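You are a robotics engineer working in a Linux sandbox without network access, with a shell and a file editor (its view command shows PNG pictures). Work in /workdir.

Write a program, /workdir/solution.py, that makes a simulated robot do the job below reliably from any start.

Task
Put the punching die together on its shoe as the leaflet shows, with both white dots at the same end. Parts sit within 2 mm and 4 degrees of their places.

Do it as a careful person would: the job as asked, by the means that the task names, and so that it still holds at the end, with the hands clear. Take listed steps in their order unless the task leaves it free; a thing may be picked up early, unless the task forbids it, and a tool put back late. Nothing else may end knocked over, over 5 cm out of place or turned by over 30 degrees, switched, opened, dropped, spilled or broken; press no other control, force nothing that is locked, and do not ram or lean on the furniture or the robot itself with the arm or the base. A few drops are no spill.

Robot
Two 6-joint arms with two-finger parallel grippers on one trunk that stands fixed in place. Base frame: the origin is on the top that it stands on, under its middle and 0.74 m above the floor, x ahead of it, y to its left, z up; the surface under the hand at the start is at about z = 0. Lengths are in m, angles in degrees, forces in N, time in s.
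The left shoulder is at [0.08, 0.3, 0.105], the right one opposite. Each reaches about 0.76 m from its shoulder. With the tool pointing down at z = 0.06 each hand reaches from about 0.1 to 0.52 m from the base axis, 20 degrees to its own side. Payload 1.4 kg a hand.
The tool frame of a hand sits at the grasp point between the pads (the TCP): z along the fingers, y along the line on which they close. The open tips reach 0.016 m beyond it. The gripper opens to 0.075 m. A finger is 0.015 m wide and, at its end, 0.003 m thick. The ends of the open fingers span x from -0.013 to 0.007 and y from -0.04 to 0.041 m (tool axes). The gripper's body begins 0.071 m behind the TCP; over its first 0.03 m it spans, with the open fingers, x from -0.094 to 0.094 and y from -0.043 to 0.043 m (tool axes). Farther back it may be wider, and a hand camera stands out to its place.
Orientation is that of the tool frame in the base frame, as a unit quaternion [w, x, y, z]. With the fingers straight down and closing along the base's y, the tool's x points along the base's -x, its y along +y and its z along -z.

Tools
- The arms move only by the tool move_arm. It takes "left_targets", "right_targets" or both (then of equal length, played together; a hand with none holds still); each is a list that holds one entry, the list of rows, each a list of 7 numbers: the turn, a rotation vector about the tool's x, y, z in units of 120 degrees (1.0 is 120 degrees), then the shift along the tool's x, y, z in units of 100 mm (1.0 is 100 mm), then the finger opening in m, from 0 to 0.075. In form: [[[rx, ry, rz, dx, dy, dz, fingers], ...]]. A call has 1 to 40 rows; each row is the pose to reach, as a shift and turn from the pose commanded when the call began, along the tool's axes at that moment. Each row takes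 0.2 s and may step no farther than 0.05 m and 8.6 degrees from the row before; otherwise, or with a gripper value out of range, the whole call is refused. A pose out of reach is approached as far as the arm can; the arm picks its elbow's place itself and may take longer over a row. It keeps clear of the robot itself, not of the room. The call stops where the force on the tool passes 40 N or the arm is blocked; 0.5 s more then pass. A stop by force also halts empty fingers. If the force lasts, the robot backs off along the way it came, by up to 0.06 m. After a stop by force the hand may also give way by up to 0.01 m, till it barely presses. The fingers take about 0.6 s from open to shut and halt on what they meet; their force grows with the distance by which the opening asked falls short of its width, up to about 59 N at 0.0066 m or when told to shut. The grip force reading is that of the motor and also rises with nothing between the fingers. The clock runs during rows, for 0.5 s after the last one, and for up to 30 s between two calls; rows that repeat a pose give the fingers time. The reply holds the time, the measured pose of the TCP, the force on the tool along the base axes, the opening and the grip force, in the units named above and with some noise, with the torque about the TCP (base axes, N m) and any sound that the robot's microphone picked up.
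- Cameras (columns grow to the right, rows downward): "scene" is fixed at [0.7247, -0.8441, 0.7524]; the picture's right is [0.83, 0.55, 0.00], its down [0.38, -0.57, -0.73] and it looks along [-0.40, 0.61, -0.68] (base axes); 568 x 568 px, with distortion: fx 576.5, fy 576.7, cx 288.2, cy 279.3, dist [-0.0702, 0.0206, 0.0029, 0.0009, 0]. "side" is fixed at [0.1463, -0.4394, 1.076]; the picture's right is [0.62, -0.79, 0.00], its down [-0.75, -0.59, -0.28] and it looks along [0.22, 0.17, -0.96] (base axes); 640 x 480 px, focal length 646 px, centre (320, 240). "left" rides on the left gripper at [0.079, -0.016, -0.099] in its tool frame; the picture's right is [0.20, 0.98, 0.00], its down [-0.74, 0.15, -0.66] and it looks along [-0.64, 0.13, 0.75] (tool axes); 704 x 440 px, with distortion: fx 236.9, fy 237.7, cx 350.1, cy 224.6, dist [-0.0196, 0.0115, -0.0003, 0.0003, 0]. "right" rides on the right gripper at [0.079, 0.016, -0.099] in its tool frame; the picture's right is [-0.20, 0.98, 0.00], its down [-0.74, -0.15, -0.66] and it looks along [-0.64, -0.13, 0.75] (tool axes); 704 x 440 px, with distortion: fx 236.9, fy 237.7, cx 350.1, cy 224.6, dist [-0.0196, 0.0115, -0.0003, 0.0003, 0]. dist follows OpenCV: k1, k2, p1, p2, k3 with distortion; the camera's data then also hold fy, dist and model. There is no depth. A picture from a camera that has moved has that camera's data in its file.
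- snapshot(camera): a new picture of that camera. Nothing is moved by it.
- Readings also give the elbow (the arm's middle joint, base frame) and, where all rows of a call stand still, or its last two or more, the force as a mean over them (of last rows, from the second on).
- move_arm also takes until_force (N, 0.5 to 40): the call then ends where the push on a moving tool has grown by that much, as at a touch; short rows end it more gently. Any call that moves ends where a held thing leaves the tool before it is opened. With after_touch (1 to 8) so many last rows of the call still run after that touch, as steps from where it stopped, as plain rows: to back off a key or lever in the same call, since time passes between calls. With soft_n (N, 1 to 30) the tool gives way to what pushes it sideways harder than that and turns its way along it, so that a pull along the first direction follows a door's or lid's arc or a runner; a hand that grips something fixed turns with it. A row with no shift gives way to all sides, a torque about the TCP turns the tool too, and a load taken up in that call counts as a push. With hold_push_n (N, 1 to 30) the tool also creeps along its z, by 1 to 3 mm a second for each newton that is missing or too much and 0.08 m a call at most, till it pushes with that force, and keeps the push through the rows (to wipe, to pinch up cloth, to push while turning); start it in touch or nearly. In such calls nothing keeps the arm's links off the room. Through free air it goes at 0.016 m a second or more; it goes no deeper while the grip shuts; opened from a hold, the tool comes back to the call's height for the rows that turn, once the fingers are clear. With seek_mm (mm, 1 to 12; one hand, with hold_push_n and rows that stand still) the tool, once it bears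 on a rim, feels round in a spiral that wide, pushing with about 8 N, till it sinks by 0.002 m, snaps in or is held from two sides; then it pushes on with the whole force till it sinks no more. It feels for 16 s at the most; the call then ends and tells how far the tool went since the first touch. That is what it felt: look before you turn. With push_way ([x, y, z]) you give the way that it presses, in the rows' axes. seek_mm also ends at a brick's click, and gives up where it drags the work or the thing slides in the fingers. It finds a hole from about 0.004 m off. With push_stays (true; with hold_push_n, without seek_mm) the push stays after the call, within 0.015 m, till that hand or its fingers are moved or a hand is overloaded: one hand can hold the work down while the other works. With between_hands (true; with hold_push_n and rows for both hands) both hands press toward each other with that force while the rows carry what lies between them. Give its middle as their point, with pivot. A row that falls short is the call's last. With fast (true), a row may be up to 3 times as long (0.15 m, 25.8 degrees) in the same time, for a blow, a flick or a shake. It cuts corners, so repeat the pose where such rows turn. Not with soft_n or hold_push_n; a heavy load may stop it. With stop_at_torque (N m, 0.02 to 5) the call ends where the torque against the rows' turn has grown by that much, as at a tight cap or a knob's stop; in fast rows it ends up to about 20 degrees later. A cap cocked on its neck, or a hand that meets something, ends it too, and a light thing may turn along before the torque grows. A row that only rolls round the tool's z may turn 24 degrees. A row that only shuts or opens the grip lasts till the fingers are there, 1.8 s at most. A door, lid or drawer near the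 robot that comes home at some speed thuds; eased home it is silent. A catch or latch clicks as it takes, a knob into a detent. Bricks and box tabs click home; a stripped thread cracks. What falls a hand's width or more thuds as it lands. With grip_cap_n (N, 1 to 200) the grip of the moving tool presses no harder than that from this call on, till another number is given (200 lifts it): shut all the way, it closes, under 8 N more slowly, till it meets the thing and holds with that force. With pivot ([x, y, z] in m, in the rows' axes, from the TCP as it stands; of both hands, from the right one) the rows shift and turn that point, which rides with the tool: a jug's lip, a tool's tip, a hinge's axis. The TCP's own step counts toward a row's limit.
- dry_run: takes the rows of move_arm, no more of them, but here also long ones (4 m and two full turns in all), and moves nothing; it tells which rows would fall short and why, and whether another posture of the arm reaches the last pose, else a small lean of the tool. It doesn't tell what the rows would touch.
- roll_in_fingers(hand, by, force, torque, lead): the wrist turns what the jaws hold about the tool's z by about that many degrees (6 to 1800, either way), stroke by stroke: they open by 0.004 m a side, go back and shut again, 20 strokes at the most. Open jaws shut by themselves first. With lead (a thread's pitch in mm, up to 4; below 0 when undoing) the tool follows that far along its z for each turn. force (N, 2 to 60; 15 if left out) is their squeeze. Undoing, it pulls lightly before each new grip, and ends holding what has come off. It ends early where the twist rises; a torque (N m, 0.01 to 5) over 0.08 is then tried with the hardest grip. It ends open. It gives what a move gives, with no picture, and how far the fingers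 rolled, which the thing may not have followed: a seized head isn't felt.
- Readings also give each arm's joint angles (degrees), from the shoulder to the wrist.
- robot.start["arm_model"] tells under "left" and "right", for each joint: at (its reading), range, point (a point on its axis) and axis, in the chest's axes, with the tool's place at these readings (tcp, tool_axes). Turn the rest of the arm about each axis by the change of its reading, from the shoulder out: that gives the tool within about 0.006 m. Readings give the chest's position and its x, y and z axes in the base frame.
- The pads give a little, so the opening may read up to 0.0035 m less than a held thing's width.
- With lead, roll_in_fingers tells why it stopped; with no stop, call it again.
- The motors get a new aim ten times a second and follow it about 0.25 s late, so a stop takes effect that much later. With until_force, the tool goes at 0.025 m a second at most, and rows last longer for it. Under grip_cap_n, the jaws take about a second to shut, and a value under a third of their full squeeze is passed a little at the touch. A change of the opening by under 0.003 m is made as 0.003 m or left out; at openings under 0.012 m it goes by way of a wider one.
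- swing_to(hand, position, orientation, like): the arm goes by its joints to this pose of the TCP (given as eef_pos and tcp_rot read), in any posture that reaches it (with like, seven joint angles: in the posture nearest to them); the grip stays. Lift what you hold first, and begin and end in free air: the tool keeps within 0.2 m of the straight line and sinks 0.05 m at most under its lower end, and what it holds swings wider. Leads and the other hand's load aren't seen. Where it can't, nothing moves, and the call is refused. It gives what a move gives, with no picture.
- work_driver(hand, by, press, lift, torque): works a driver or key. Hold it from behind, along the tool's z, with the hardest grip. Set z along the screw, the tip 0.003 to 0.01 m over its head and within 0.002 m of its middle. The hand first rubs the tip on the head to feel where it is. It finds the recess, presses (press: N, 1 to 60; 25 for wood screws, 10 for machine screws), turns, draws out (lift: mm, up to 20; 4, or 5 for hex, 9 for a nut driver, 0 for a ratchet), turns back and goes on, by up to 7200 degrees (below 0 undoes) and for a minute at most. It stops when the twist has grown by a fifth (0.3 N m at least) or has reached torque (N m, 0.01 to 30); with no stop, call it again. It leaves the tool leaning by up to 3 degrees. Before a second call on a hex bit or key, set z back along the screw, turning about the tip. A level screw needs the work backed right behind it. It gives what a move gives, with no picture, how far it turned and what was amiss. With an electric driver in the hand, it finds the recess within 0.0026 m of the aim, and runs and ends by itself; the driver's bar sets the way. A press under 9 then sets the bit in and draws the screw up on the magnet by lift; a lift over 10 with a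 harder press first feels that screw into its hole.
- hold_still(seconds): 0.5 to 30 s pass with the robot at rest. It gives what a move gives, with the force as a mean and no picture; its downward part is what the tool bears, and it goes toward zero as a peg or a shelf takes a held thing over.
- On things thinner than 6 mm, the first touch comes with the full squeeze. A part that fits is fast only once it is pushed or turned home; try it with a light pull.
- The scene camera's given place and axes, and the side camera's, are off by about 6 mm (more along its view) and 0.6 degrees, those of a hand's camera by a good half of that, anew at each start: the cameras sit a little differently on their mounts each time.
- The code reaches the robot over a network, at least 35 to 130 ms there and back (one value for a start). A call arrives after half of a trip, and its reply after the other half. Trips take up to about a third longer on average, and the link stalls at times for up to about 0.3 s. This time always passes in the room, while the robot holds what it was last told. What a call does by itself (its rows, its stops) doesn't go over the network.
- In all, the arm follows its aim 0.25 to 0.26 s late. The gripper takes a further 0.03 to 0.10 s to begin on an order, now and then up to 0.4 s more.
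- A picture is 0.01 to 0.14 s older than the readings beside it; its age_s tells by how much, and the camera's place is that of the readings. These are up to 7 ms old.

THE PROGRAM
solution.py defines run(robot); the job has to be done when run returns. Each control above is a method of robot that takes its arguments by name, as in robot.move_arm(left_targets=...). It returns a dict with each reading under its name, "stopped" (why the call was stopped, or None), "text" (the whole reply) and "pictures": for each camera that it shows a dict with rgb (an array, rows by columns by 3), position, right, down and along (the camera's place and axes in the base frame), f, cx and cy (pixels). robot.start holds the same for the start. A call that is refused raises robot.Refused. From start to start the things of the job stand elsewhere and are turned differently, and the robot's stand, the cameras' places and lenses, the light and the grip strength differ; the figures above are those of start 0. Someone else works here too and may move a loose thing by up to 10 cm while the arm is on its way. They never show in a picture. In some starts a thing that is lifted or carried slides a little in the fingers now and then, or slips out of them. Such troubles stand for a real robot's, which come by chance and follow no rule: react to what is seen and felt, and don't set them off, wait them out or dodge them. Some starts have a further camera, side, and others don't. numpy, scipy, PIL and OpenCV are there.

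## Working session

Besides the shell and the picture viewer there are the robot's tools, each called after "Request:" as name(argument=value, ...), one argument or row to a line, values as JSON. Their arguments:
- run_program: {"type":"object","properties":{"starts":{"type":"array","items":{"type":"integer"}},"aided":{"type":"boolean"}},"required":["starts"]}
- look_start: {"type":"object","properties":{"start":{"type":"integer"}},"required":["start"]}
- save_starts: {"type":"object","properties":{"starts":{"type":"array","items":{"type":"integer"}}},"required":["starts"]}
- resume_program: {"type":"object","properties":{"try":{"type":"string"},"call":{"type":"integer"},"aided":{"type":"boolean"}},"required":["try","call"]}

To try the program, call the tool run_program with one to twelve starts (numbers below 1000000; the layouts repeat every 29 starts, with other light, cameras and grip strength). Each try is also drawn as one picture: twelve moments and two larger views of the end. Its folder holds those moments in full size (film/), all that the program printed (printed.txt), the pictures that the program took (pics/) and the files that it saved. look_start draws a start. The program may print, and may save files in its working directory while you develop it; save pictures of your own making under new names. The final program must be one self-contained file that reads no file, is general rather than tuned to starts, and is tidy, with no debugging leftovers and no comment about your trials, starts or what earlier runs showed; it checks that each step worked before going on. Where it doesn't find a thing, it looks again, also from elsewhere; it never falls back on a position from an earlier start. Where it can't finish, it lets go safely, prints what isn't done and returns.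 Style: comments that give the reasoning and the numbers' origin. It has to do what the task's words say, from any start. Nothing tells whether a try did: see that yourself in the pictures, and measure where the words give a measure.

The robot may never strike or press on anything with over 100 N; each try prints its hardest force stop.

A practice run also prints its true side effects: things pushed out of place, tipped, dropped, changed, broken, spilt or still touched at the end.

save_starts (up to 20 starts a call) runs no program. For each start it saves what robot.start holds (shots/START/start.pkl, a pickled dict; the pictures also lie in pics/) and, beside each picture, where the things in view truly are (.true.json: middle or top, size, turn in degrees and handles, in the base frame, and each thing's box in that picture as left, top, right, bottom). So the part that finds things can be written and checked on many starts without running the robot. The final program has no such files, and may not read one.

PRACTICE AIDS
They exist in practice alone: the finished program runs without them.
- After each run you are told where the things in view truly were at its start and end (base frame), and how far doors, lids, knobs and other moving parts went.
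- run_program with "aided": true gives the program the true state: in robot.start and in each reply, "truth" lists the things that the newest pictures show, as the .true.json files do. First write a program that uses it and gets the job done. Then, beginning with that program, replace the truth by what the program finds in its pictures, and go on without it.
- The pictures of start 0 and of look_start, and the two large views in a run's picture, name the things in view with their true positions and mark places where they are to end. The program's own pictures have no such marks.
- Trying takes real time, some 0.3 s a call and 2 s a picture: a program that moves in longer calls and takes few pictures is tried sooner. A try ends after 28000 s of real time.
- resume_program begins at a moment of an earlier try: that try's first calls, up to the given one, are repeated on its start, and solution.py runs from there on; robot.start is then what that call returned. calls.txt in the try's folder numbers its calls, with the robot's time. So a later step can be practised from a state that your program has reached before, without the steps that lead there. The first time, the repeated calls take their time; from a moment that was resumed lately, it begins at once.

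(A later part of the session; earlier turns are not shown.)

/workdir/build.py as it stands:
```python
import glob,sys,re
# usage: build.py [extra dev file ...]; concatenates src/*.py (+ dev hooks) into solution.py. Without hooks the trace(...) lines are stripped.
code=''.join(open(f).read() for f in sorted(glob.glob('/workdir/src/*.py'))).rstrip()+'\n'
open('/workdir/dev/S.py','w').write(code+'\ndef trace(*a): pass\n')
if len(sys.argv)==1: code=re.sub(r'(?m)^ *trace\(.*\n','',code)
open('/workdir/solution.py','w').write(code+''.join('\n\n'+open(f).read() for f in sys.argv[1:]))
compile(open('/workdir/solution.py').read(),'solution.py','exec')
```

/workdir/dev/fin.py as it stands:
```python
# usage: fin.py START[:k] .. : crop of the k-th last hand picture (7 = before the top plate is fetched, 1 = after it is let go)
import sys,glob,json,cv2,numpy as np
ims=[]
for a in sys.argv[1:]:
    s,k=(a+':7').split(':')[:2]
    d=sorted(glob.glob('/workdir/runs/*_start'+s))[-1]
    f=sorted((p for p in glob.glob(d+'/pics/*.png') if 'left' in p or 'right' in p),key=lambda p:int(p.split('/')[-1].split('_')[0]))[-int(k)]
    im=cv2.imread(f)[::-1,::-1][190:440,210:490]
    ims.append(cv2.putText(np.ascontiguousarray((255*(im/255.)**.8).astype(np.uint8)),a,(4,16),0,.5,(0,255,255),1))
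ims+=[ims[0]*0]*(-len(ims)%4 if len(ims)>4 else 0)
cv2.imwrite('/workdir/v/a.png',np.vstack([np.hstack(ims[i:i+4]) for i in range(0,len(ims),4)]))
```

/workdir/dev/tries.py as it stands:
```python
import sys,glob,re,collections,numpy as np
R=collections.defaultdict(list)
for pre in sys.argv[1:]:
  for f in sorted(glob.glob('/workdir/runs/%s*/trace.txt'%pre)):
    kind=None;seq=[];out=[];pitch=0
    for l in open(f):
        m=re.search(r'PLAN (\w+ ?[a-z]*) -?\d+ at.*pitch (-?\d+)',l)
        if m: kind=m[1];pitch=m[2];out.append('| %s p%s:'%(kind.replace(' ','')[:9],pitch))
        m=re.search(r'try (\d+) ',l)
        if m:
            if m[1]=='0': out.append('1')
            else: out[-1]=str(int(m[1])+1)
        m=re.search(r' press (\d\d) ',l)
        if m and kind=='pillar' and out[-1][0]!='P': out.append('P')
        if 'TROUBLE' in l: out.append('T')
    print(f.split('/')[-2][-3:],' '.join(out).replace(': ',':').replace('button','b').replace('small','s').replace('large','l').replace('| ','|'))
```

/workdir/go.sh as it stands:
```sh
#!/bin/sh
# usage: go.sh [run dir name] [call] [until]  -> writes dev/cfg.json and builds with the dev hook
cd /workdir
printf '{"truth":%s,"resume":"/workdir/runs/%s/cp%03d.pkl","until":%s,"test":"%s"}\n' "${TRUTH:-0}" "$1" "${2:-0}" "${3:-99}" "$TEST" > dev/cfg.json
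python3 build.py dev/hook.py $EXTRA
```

View /workdir/v/a.png

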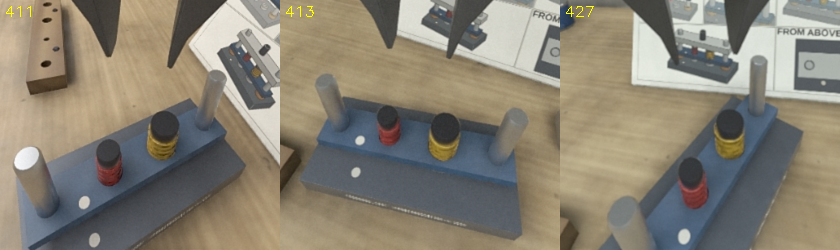

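```bash
cd /workdir && cat dev/drop.py; for f in runs/034_start416 runs/034_start424 runs/034_start425 runs/036_start421 runs/036_start426 runs/036_start427; do grep -A12 "TROUBLE.*left the tool" $f/trace.txt | grep -v "fit best\|look\|travel\|CHECK" | head -3 | sed 's/stopped in.*|//; s/  */ /g' | cut -c1-130; grep -B14 "TROUBLE.*left the tool" $f/trace.txt | grep PLAN | cut -c1-70; done
```

```text
_take=Job.take
DROPPED=collections.Counter()
def take(self,thing,carry):
    _take(self,thing,carry)
    k=thing.kind;arm=self.arm
    if k.slender and not getattr(thing,'was_dropped',0):
        thing.was_dropped=1;DROPPED[k]+=1
        if k is PILLAR and DROPPED[k]==2:
            self.travel(hovering(self.bench.spot_for(arm)@inverse(arm.in_hand),k))
        if k is PILLAR and DROPPED[k]==1:
            arm.glide(shift(0.006,0.004,0)@arm.pose)
        say('DROP',k.name)
        arm.set_opening(arm.width+0.012);arm.set_opening(0)
        raise Trouble('the held thing left the tool (test)')
Job.take=take
54 TROUBLE width 0.0 tool [207 -160 69]
58 glide z58.2 rtz [0.2 -0.1 1.2] turn [-0.0 -0.1 -0.2] eq [-0.0 0.0 -0.3 0.2 -0.0 0.1] Fz -2
44 PLAN small button -25 at [0.209 -0.168] left cost 0.5 pitch 15 drop
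91 TROUBLE width 0.0 tool [155 96 71]
95 glide z57.8 rtz [0.4 -0.8 -0.4] turn [0.0 -0.0 -0.2] eq [-0.2 0.1 -0.0 -0.1 -0.0 -0.0] Fz 2
82 PLAN large button 25 at [0.157 0.091] left cost 0.2 pitch 10 drop 0
224 TROUBLE width 0.0 tool [305 115 134]
233 note search stripper plate [0.31 0.12] 0.68U[326 139 5] 0.39U[309 122 5] 0.38U[346 158 5] t 524
391 TROUBLE width 0.0 tool [580 -302 87]
395 glide z76.0 rtz [-4.2 -1.1 -5.1] turn [-0.1 1.3 -0.1] eq [-0.1 0.3 0.5 0.6 0.1 0.0] Fz 2
400 note search top plate [0.58 -0.30] 0.60U[580 -300 23] 0.38U[559 -287 23] 0.27U[601 -313 23] t 881
53 TROUBLE width 0.0 tool [466 -567 67]
57 glide z58.2 rtz [-0.1 0.6 -1.3] turn [0.1 0.1 0.1] eq [0.1 0.0 0.2 -0.2 -0.1 -0.0] Fz 2
44 PLAN small button -25 at [0.475 -0.572] right cost 0.5 pitch 15 dro
311 TROUBLE width 0.0 tool [225 176 58]
315 glide z41.5 rtz [-3.5 0.1 -2.0] turn [-0.7 0.2 0.0] eq [0.0 -0.3 0.9 0.0 0.0 -0.0] Fz 2
321 note search stripper plate [0.23 0.18] 0.61U[183 144 5] 0.36U[160 140 5] 0.35U[207 147 5] t 686
302 PLAN stripper plate 0 at [0.233 0.175] right cost 1.7 pitch 20 dro
```

```bash
cd /workdir && sed -i 's/if k.slender and not/if k in PUNCHES and not/' dev/drop.py && EXTRA=dev/drop.py ./go.sh none 0
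```

```text
(no output)
```

Request:
run_program(
  starts=[429,430,431,433,434,435,436,437],
)

```text
start 429: the program ran to its end; ended at 873 s after 472 calls; force stops 0; side effects: none; picture: runs/037_start429/film.png
truly, at the start (base frame, m): die shoe middle [0.38, -0.138, 0.012], turned -45.0 degrees; guide pillar middle [0.099, 0.071, 0.06], turned -45.0 degrees; spacer collar middle [0.325, -0.259, 0.007], turned -152.0 degrees; guide pillar middle [0.139, 0.03, 0.06], turned -45.0 degrees; spacer collar middle [0.284, -0.191, 0.007], turned -176.0 degrees; small die button middle [0.496, -0.208, 0.014], turned 91.0 degrees; red die spring middle [0.593, -0.397, 0.014], turned -40.0 degrees; small punch middle [0.197, -0.178, 0.023], turned -58.0 degrees; large die button middle [0.489, -0.381, 0.014], turned 108.0 degrees; yellow die spring middle [0.544, -0.143, 0.014], turned 43.0 degrees; large punch middle [0.194, -0.071, 0.023], turned -123.0 degrees; stripper plate middle [0.314, 0.069, 0.006], turned 134.0 degrees; top plate middle [0.738, -0.28, 0.023], turned 121.0 degrees; spotting blue tin middle [0.269, 0.41, 0.03], turned -45.0 degrees; leaflet middle [0.562, 0.051, 0.133], turned -39.0 degrees
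truly, at the end (base frame, m): die shoe middle [0.38, -0.138, 0.012], turned -45.0 degrees; guide pillar middle [0.327, -0.086, 0.061], turned -89.0 degrees; spacer collar middle [0.433, -0.19, 0.031], turned -133.0 degrees; guide pillar middle [0.433, -0.19, 0.061], turned -102.0 degrees; spacer collar middle [0.327, -0.086, 0.031], turned -161.0 degrees; small die button middle [0.362, -0.121, 0.019], turned 112.0 degrees; red die spring middle [0.363, -0.121, 0.06], turned 7.0 degrees; small punch middle [0.362, -0.121, 0.062], turned -63.0 degrees; large die button middle [0.398, -0.156, 0.019], turned 135.0 degrees; yellow die spring middle [0.398, -0.156, 0.06], turned 75.0 degrees; large punch middle [0.398, -0.156, 0.062], turned -157.0 degrees; stripper plate middle [0.38, -0.138, 0.044], turned -44.0 degrees; top plate middle [0.38, -0.138, 0.108], turned 136.0 degrees; spotting blue tin middle [0.269, 0.41, 0.03], turned -45.0 degrees
calls 472 real 935 MB 312

start 430: the program ran to its end; ended at 874 s after 470 calls; force stops 0; side effects: none; picture: runs/037_start430/film.png
truly, at the start (base frame, m): die shoe middle [0.481, -0.18, 0.012], turned -91.0 degrees; guide pillar middle [0.17, 0.0, 0.06], turned -45.0 degrees; spacer collar middle [0.667, -0.382, 0.007], turned 111.0 degrees; guide pillar middle [0.21, -0.04, 0.06], turned -45.0 degrees; spacer collar middle [0.546, -0.392, 0.007], turned 105.0 degrees; small die button middle [0.693, -0.519, 0.014], turned 151.0 degrees; red die spring middle [0.508, -0.434, 0.014], turned 106.0 degrees; small punch middle [0.205, -0.151, 0.023], turned -83.0 degrees; large die button middle [0.627, -0.307, 0.014], turned -123.0 degrees; yellow die spring middle [0.451, -0.339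, 0.014], turned 31.0 degrees; large punch middle [0.334, -0.3, 0.023], turned -179.0 degrees; stripper plate middle [0.258, 0.052, 0.006], turned 172.0 degrees; top plate middle [0.291, -0.443, 0.023], turned -11.0 degrees; spotting blue tin middle [0.339, 0.339, 0.03], turned -45.0 degrees; leaflet middle [0.624, 0.012, 0.133], turned -51.0 degrees
truly, at the end (base frame, m): die shoe middle [0.481, -0.18, 0.012], turned -91.0 degrees; guide pillar middle [0.482, -0.106, 0.061], turned -84.0 degrees; spacer collar middle [0.481, -0.254, 0.031], turned 130.0 degrees; guide pillar middle [0.48, -0.254, 0.061], turned -95.0 degrees; spacer collar middle [0.482, -0.106, 0.031], turned 145.0 degrees; small die button middle [0.481, -0.155, 0.019], turned -166.0 degrees; red die spring middle [0.481, -0.155, 0.06], turned 128.0 degrees; small punch middle [0.482, -0.156, 0.062], turned -115.0 degrees; large die button middle [0.481, -0.205, 0.019], turned -113.0 degrees; yellow die spring middle [0.48, -0.206, 0.06], turned 62.0 degrees; large punch middle [0.481, -0.205, 0.062], turned -169.0 degrees; stripper plate middle [0.481, -0.181, 0.044], turned -90.0 degrees; top plate middle [0.481, -0.18, 0.108], turned 90.0 degrees; spotting blue tin middle [0.339, 0.339, 0.03], turned -45.0 degrees
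calls 470 real 1000 MB 334

start 431: the program ran to its end; ended at 965 s after 481 calls; force stops 0; side effects: none; picture: runs/037_start431/film.png
truly, at the start (base frame, m): die shoe middle [0.422, -0.136, 0.012], turned 66.0 degrees; guide pillar middle [0.099, 0.071, 0.06], turned -45.0 degrees; spacer collar middle [0.636, -0.186, 0.007], turned -10.0 degrees; guide pillar middle [0.139, 0.03, 0.06], turned -45.0 degrees; spacer collar middle [0.482, -0.343, 0.007], turned 71.0 degrees; small die button middle [0.176, -0.137, 0.014], turned -19.0 degrees; red die spring middle [0.576, -0.351, 0.014], turned -33.0 degrees; small punch middle [0.084, -0.02, 0.023], turned 180.0 degrees; large die button middle [0.763, -0.306, 0.014], turned 149.0 degrees; yellow die spring middle [0.306, -0.303, 0.014], turned -175.0 degrees; large punch middle [0.27, -0.231, 0.023], turned -132.0 degrees; stripper plate middle [0.304, 0.069, 0.006], turned -61.0 degrees; top plate middle [0.481, -0.481, 0.023], turned 139.0 degrees; spotting blue tin middle [0.269, 0.41, 0.03], turned -45.0 degrees; leaflet middle [0.561, 0.092, 0.133], turned -47.0 degrees
truly, at the end (base frame, m): die shoe middle [0.422, -0.136, 0.012], turned 66.0 degrees; guide pillar middle [0.392, -0.204, 0.061], turned -108.0 degrees; spacer collar middle [0.452, -0.069, 0.031], turned 5.0 degrees; guide pillar middle [0.452, -0.069, 0.061], turned -88.0 degrees; spacer collar middle [0.392, -0.204, 0.031], turned 97.0 degrees; small die button middle [0.412, -0.159, 0.019], turned -51.0 degrees; red die spring middle [0.411, -0.16, 0.06], turned 4.0 degrees; small punch middle [0.411, -0.159, 0.062], turned 167.0 degrees; large die button middle [0.432, -0.114, 0.019],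 turned 166.0 degrees; yellow die spring middle [0.432, -0.114, 0.06], turned -122.0 degrees; large punch middle [0.432, -0.113, 0.062], turned -146.0 degrees; stripper plate middle [0.422, -0.136, 0.044], turned 66.0 degrees; top plate middle [0.422, -0.137, 0.108], turned -114.0 degrees; spotting blue tin middle [0.269, 0.41, 0.03], turned -45.0 degrees
calls 481 real 1044 MB 322

start 433: the program ran to its end; ended at 925 s after 496 calls; force stops 0; side effects: none; picture: runs/037_start433/film.png
truly, at the start (base frame, m): die shoe middle [0.367, -0.119, 0.012], turned 53.0 degrees; guide pillar middle [0.099, 0.071, 0.06], turned -45.0 degrees; spacer collar middle [0.317, -0.01, 0.007], turned 5.0 degrees; guide pillar middle [0.139, 0.03, 0.06], turned -45.0 degrees; spacer collar middle [0.549, -0.296, 0.007], turned 159.0 degrees; small die button middle [0.707, -0.309, 0.014], turned 4.0 degrees; red die spring middle [0.426, -0.234, 0.014], turned 11.0 degrees; small punch middle [0.161, -0.045, 0.023], turned 109.0 degrees; large die button middle [0.594, -0.215, 0.014], turned -83.0 degrees; yellow die spring middle [0.724, -0.135, 0.014], turned 64.0 degrees; large punch middle [0.169, -0.168, 0.023], turned -12.0 degrees; stripper plate middle [0.244, 0.214, 0.006], turned 160.0 degrees; top plate middle [0.39, -0.363, 0.023], turned -176.0 degrees; spotting blue tin middle [0.269, 0.41, 0.03], turned -45.0 degrees; leaflet middle [0.557, 0.06, 0.133], turned -43.0 degrees
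truly, at the end (base frame, m): die shoe middle [0.367, -0.119, 0.012], turned 53.0 degrees; guide pillar middle [0.322, -0.178, 0.061], turned -101.0 degrees; spacer collar middle [0.411, -0.06, 0.031], turned -12.0 degrees; guide pillar middle [0.411, -0.06, 0.061], turned -82.0 degrees; spacer collar middle [0.322, -0.178, 0.031], turned -178.0 degrees; red die spring middle [0.351, -0.139, 0.06], turned 21.0 degrees; small punch middle [0.351, -0.14, 0.062], turned 60.0 degrees; large die button middle [0.382, -0.099, 0.019], turned -60.0 degrees; yellow die spring middle [0.381, -0.099, 0.06], turned 86.0 degrees; large punch middle [0.381, -0.1, 0.062], turned -9.0 degrees; stripper plate middle [0.366, -0.119, 0.044], turned 53.0 degrees; top plate middle [0.366, -0.119, 0.108], turned -127.0 degrees; spotting blue tin middle [0.269, 0.41, 0.03], turned -45.0 degrees
calls 496 real 1032 MB 343

start 434: the program ran to its end; ended at 1089 s after 598 calls; force stops 0; side effects: none; picture: runs/037_start434/film.png
truly, at the start (base frame, m): die shoe middle [0.374, -0.071, 0.012], turned -5.0 degrees; guide pillar middle [0.099, 0.071, 0.06], turned -45.0 degrees; spacer collar middle [0.703, -0.338, 0.007], turned 116.0 degrees; guide pillar middle [0.139, 0.03, 0.06], turned -45.0 degrees; spacer collar middle [0.526, -0.394, 0.007], turned 9.0 degrees; small die button middle [0.303, -0.399, 0.014], turned 68.0 degrees; red die spring middle [0.433, -0.234, 0.014], turned -133.0 degrees; small punch middle [0.05, -0.095, 0.023], turned -58.0 degrees; large die button middle [0.391, -0.265, 0.014], turned 23.0 degrees; yellow die spring middle [0.483, -0.165, 0.014], turned -51.0 degrees; large punch middle [0.156, -0.09, 0.023],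 turned -163.0 degrees; stripper plate middle [0.156, 0.183, 0.006], turned 16.0 degrees; top plate middle [0.591, -0.238, 0.023], turned 133.0 degrees; spotting blue tin middle [0.269, 0.41, 0.03], turned -45.0 degrees; leaflet middle [0.584, 0.041, 0.133], turned -46.0 degrees
truly, at the end (base frame, m): die shoe middle [0.374, -0.071, 0.012], turned -5.0 degrees; guide pillar middle [0.447, -0.078, 0.061], turned -11.0 degrees; spacer collar middle [0.447, -0.078, 0.031], turned 152.0 degrees; guide pillar middle [0.3, -0.064, 0.061], turned -81.0 degrees; spacer collar middle [0.3, -0.064, 0.031], turned 63.0 degrees; small die button middle [0.349, -0.069, 0.019], turned 133.0 degrees; red die spring middle [0.348, -0.068, 0.06], turned -99.0 degrees; small punch middle [0.348, -0.069, 0.062], turned -63.0 degrees; large die button middle [0.398, -0.074, 0.019], turned 47.0 degrees; yellow die spring middle [0.398, -0.073, 0.06], turned -86.0 degrees; large punch middle [0.398, -0.073, 0.062], turned -102.0 degrees; stripper plate middle [0.373, -0.071, 0.044], turned -5.0 degrees; top plate middle [0.373, -0.071, 0.108], turned 175.0 degrees; spotting blue tin middle [0.269, 0.41, 0.03], turned -45.0 degrees
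calls 598 real 1514 MB 334

start 435: the program ran to its end; ended at 840 s after 448 calls; force stops 2, the hardest at 44 N; side effects: none; picture: runs/037_start435/film.png
truly, at the start (base frame, m): die shoe middle [0.54, -0.189, 0.012], turned -48.0 degrees; guide pillar middle [0.17, 0.0, 0.06], turned -45.0 degrees; spacer collar middle [0.493, -0.292, 0.007], turned -57.0 degrees; guide pillar middle [0.21, -0.04, 0.06], turned -45.0 degrees; spacer collar middle [0.462, -0.254, 0.007], turned 63.0 degrees; small die button middle [0.433, -0.104, 0.014], turned 80.0 degrees; red die spring middle [0.467, -0.445, 0.014], turned -73.0 degrees; small punch middle [0.343, -0.283, 0.023], turned -146.0 degrees; large die button middle [0.427, -0.381, 0.014], turned 85.0 degrees; yellow die spring middle [0.561, -0.461, 0.014], turned 54.0 degrees; large punch middle [0.403, -0.29, 0.023], turned -77.0 degrees; stripper plate middle [0.352, -0.018, 0.006], turned -7.0 degrees; top plate middle [0.411, -0.516, 0.023], turned 144.0 degrees; spotting blue tin middle [0.339, 0.339, 0.03], turned -45.0 degrees; leaflet middle [0.614, 0.003, 0.133], turned -49.0 degrees
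truly, at the end (base frame, m): die shoe middle [0.54, -0.189, 0.012], turned -48.0 degrees; guide pillar middle [0.59, -0.243, 0.061], turned -111.0 degrees; spacer collar middle [0.49, -0.134, 0.031], turned -36.0 degrees; guide pillar middle [0.49, -0.135, 0.061], turned -81.0 degrees; spacer collar middle [0.589, -0.243, 0.031], turned 66.0 degrees; small die button middle [0.523, -0.17, 0.019], turned 62.0 degrees; red die spring middle [0.523, -0.17, 0.06], turned -48.0 degrees; small punch middle [0.523, -0.171, 0.062], turned -134.0 degrees; large die button middle [0.556, -0.207, 0.019], turned 106.0 degrees; yellow die spring middle [0.557, -0.208, 0.06], turned 107.0 degrees; large punch middle [0.393, -0.255, 0.01], turned -8.0 degrees; stripper plate middle [0.54, -0.189, 0.044], turned -47.0 degrees; top plate middle [0.54, -0.19, 0.107], turned 133.0 degrees; spotting blue tin middle [0.339, 0.339, 0.03], turned -45.0 degrees
calls 448 real 911 MB 324

start 436: the program ran to its end; ended at 905 s after 490 calls; force stops 0; side effects: none; picture: runs/037_start436/film.png
truly, at the start (base frame, m): die shoe middle [0.373, -0.141, 0.012], turned 144.0 degrees; guide pillar middle [0.134, 0.035, 0.06], turned -45.0 degrees; spacer collar middle [0.372, -0.309, 0.007], turned 136.0 degrees; guide pillar middle [0.175, -0.005, 0.06], turned -45.0 degrees; spacer collar middle [0.524, -0.266, 0.007], turned -144.0 degrees; small die button middle [0.512, -0.452, 0.014], turned 179.0 degrees; red die spring middle [0.477, -0.366, 0.014], turned -165.0 degrees; small punch middle [0.185, -0.061, 0.023], turned -157.0 degrees; large die button middle [0.648, -0.416, 0.014], turned -46.0 degrees; yellow die spring middle [0.451, -0.308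, 0.014], turned 119.0 degrees; large punch middle [0.273, -0.182, 0.023], turned 45.0 degrees; stripper plate middle [0.281, 0.185, 0.006], turned -174.0 degrees; top plate middle [0.633, -0.281, 0.023], turned -50.0 degrees; spotting blue tin middle [0.304, 0.375, 0.03], turned -45.0 degrees; leaflet middle [0.641, 0.008, 0.133], turned -44.0 degrees
truly, at the end (base frame, m): die shoe middle [0.373, -0.141, 0.012], turned 144.0 degrees; guide pillar middle [0.313, -0.098, 0.061], turned -91.0 degrees; spacer collar middle [0.433, -0.184, 0.031], turned 147.0 degrees; guide pillar middle [0.433, -0.184, 0.061], turned -100.0 degrees; spacer collar middle [0.313, -0.098, 0.031], turned -114.0 degrees; small die button middle [0.393, -0.156, 0.019], turned -136.0 degrees; red die spring middle [0.393, -0.155, 0.06], turned -108.0 degrees; small punch middle [0.393, -0.156, 0.062], turned 168.0 degrees; large die button middle [0.353, -0.127, 0.019], turned 3.0 degrees; yellow die spring middle [0.352, -0.127, 0.06], turned 142.0 degrees; large punch middle [0.353, -0.127, 0.062], turned 148.0 degrees; stripper plate middle [0.373, -0.141, 0.044], turned 144.0 degrees; top plate middle [0.373, -0.141, 0.108], turned -35.0 degrees; spotting blue tin middle [0.304, 0.375, 0.03], turned -45.0 degrees
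calls 490 real 1020 MB 308

start 437: the program ran to its end; ended at 797 s after 418 calls; force stops 0; side effects: none; picture: runs/037_start437/film.png
truly, at the start (base frame, m): die shoe middle [0.39, -0.094, 0.012], turned -35.0 degrees; guide pillar middle [0.099, 0.071, 0.06], turned -45.0 degrees; spacer collar middle [0.278, -0.17, 0.007], turned 58.0 degrees; guide pillar middle [0.139, 0.03, 0.06], turned -45.0 degrees; spacer collar middle [0.586, -0.307, 0.007], turned 81.0 degrees; small die button middle [0.428, -0.425, 0.014], turned 23.0 degrees; red die spring middle [0.506, -0.195, 0.014], turned -119.0 degrees; small punch middle [0.146, -0.105, 0.023], turned 177.0 degrees; large die button middle [0.42, -0.29, 0.014], turned -175.0 degrees; yellow die spring middle [0.308, -0.231, 0.014], turned 57.0 degrees; large punch middle [0.249, -0.307, 0.023], turned -128.0 degrees; stripper plate middle [0.206, 0.102, 0.006], turned 109.0 degrees; top plate middle [0.748, -0.306, 0.023], turned -57.0 degrees; spotting blue tin middle [0.269, 0.41, 0.03], turned -45.0 degrees; leaflet middle [0.552, 0.047, 0.133], turned -38.0 degrees
truly, at the end (base frame, m): die shoe middle [0.39, -0.094, 0.012], turned -35.0 degrees; guide pillar middle [0.329, -0.051, 0.061], turned -80.0 degrees; spacer collar middle [0.329, -0.051, 0.031], turned 75.0 degrees; guide pillar middle [0.45, -0.136, 0.061], turned -93.0 degrees; spacer collar middle [0.45, -0.137, 0.031], turned 112.0 degrees; small die button middle [0.369, -0.079, 0.019], turned 78.0 degrees; red die spring middle [0.37, -0.079, 0.06], turned -94.0 degrees; small punch middle [0.37, -0.079, 0.062], turned 152.0 degrees; large die button middle [0.41, -0.108, 0.019], turned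 -151.0 degrees; yellow die spring middle [0.41, -0.108, 0.06], turned 113.0 degrees; large punch middle [0.411, -0.108, 0.062], turned -94.0 degrees; stripper plate middle [0.39, -0.094, 0.044], turned -35.0 degrees; top plate middle [0.39, -0.094, 0.108], turned -35.0 degrees; spotting blue tin middle [0.269, 0.41, 0.03], turned -45.0 degrees
calls 418 real 891 MB 327
```

```bash
cd /workdir && python3 dev/tries.py 037 2>&1 | tail -60 && grep -n -E "TROUBLE|DROP|STOPPED" runs/037_start435/trace.txt | cut -c1-220
```

```text
429 |sbutt p10:1 |lbutt p10:T |lbutt p10:1 |pillar p10:1 |pillar p10:3 |collar p15:1 |collar p15:1 |stripperp p10:1 |redspring p25:1 |yellowspr p20:T |yellowspr p15:1 |spunc p10:T |spunc p10:1 1 |lpunc p10:T |lpunc p10:1 1 |topplate p55:|topplate p15:1
430 |sbutt p50:|sbutt p10:2 |lbutt p30:8 |pillar p20:1 |pillar p10:1 |collar p20:1 |collar p35:1 |stripperp p35:1 |redspring p10:1 |yellowspr p10:1 |spunc p15:T |spunc p15:1 1 |lpunc p15:T |lpunc p15:1 1 |topplate p20:2
431 |sbutt p10:1 |lbutt p35:|lbutt p10:1 |pillar p10:1 |pillar p15:1 |collar p15:1 |collar p30:1 |stripperp p10:|stripperp p10:1 |redspring p20:2 |yellowspr p10:1 |spunc p-10:T |spunc p5:1 1 |lpunc p10:T |lpunc p10:1 4 |topplate p15:1
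433 |sbutt p45:|sbutt p10:1 |lbutt p20:2 |pillar p10:1 |pillar p10:1 |collar p15:1 |collar p15:1 |stripperp p5:|stripperp p10:1 |redspring p10:1 |yellowspr p25:2 |spunc p10:T |spunc p10:1 1 |lpunc p10:T |lpunc p10:1 1 |topplate p10:1
434 |sbutt p10:1 |lbutt p10:1 |pillar p10:1 |pillar p10:2 |collar p15:1 |collar p40:|collar p15:1 |stripperp p10:1 |redspring p10:1 |yellowspr p10:1 |spunc p5:T |spunc p10:1 1 |lpunc p10:T |lpunc p50:1 14 T |lpunc p10:T |yellowspr p10:1 |lpunc p10:1 1 |topplate p20:1
435 |sbutt p15:1 |lbutt p20:1 |pillar p15:3 |pillar p30:2 |collar p20:1 |collar p30:1 |stripperp p35:2 |redspring p15:1 |yellowspr p20:1 |spunc p20:T |spunc p20:1 2 |lpunc p25:T |lpunc p45:T |lpunc p45:T T |topplate p30:1
436 |sbutt p10:1 |lbutt p30:8 T |lbutt p10:1 |pillar p10:1 |pillar p10:1 |collar p15:1 |collar p15:1 |stripperp p25:1 |redspring p10:1 |yellowspr p10:1 |spunc p10:T |spunc p10:1 1 |lpunc p10:T |lpunc p45:1 1 |topplate p30:1
437 |sbutt p10:1 |lbutt p10:1 |pillar p10:1 |pillar p10:1 |collar p15:1 |collar p20:1 |stripperp p10:1 |redspring p10:1 |yellowspr p5:1 |spunc p10:T |spunc p10:1 1 |lpunc p10:T |lpunc p10:1 1 |topplate p55:|topplate p15:1
448:311 DROP small punch
449:313 TROUBLE the held thing left the tool (test) | width 0.0 tool [335 -281 89]
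547:368 DROP large punch
548:370 TROUBLE the held thing left the tool (test) | width 0.0 tool [393 -290 91]
575:384 STOPPED stopped in row 3 (right hand): the force on the tool passed its limit at 44 N (the readings are from after the stop); the commanded pose is now the me
580:385 TROUBLE stopped in row 3 (right hand): the force on the tool passed its limit at 44 N (the readings are from after the stop); the commanded pose is now the measured one | width 37.8 tool [386 -219 35]
594:392 STOPPED stopped in row 4 (right hand): the force on the tool passed its limit at 42 N (the readings are from after the stop); the commanded pose is now the me
599:393 TROUBLE stopped in row 4 (right hand): the force on the tool passed its limit at 42 N (the readings are from after the stop); the commanded pose is now the measured one | width 37.8 tool [386 -220 35]
663:416 TROUBLE the large punch is not where it was | width 32.4 tool [555 -207 145]
```

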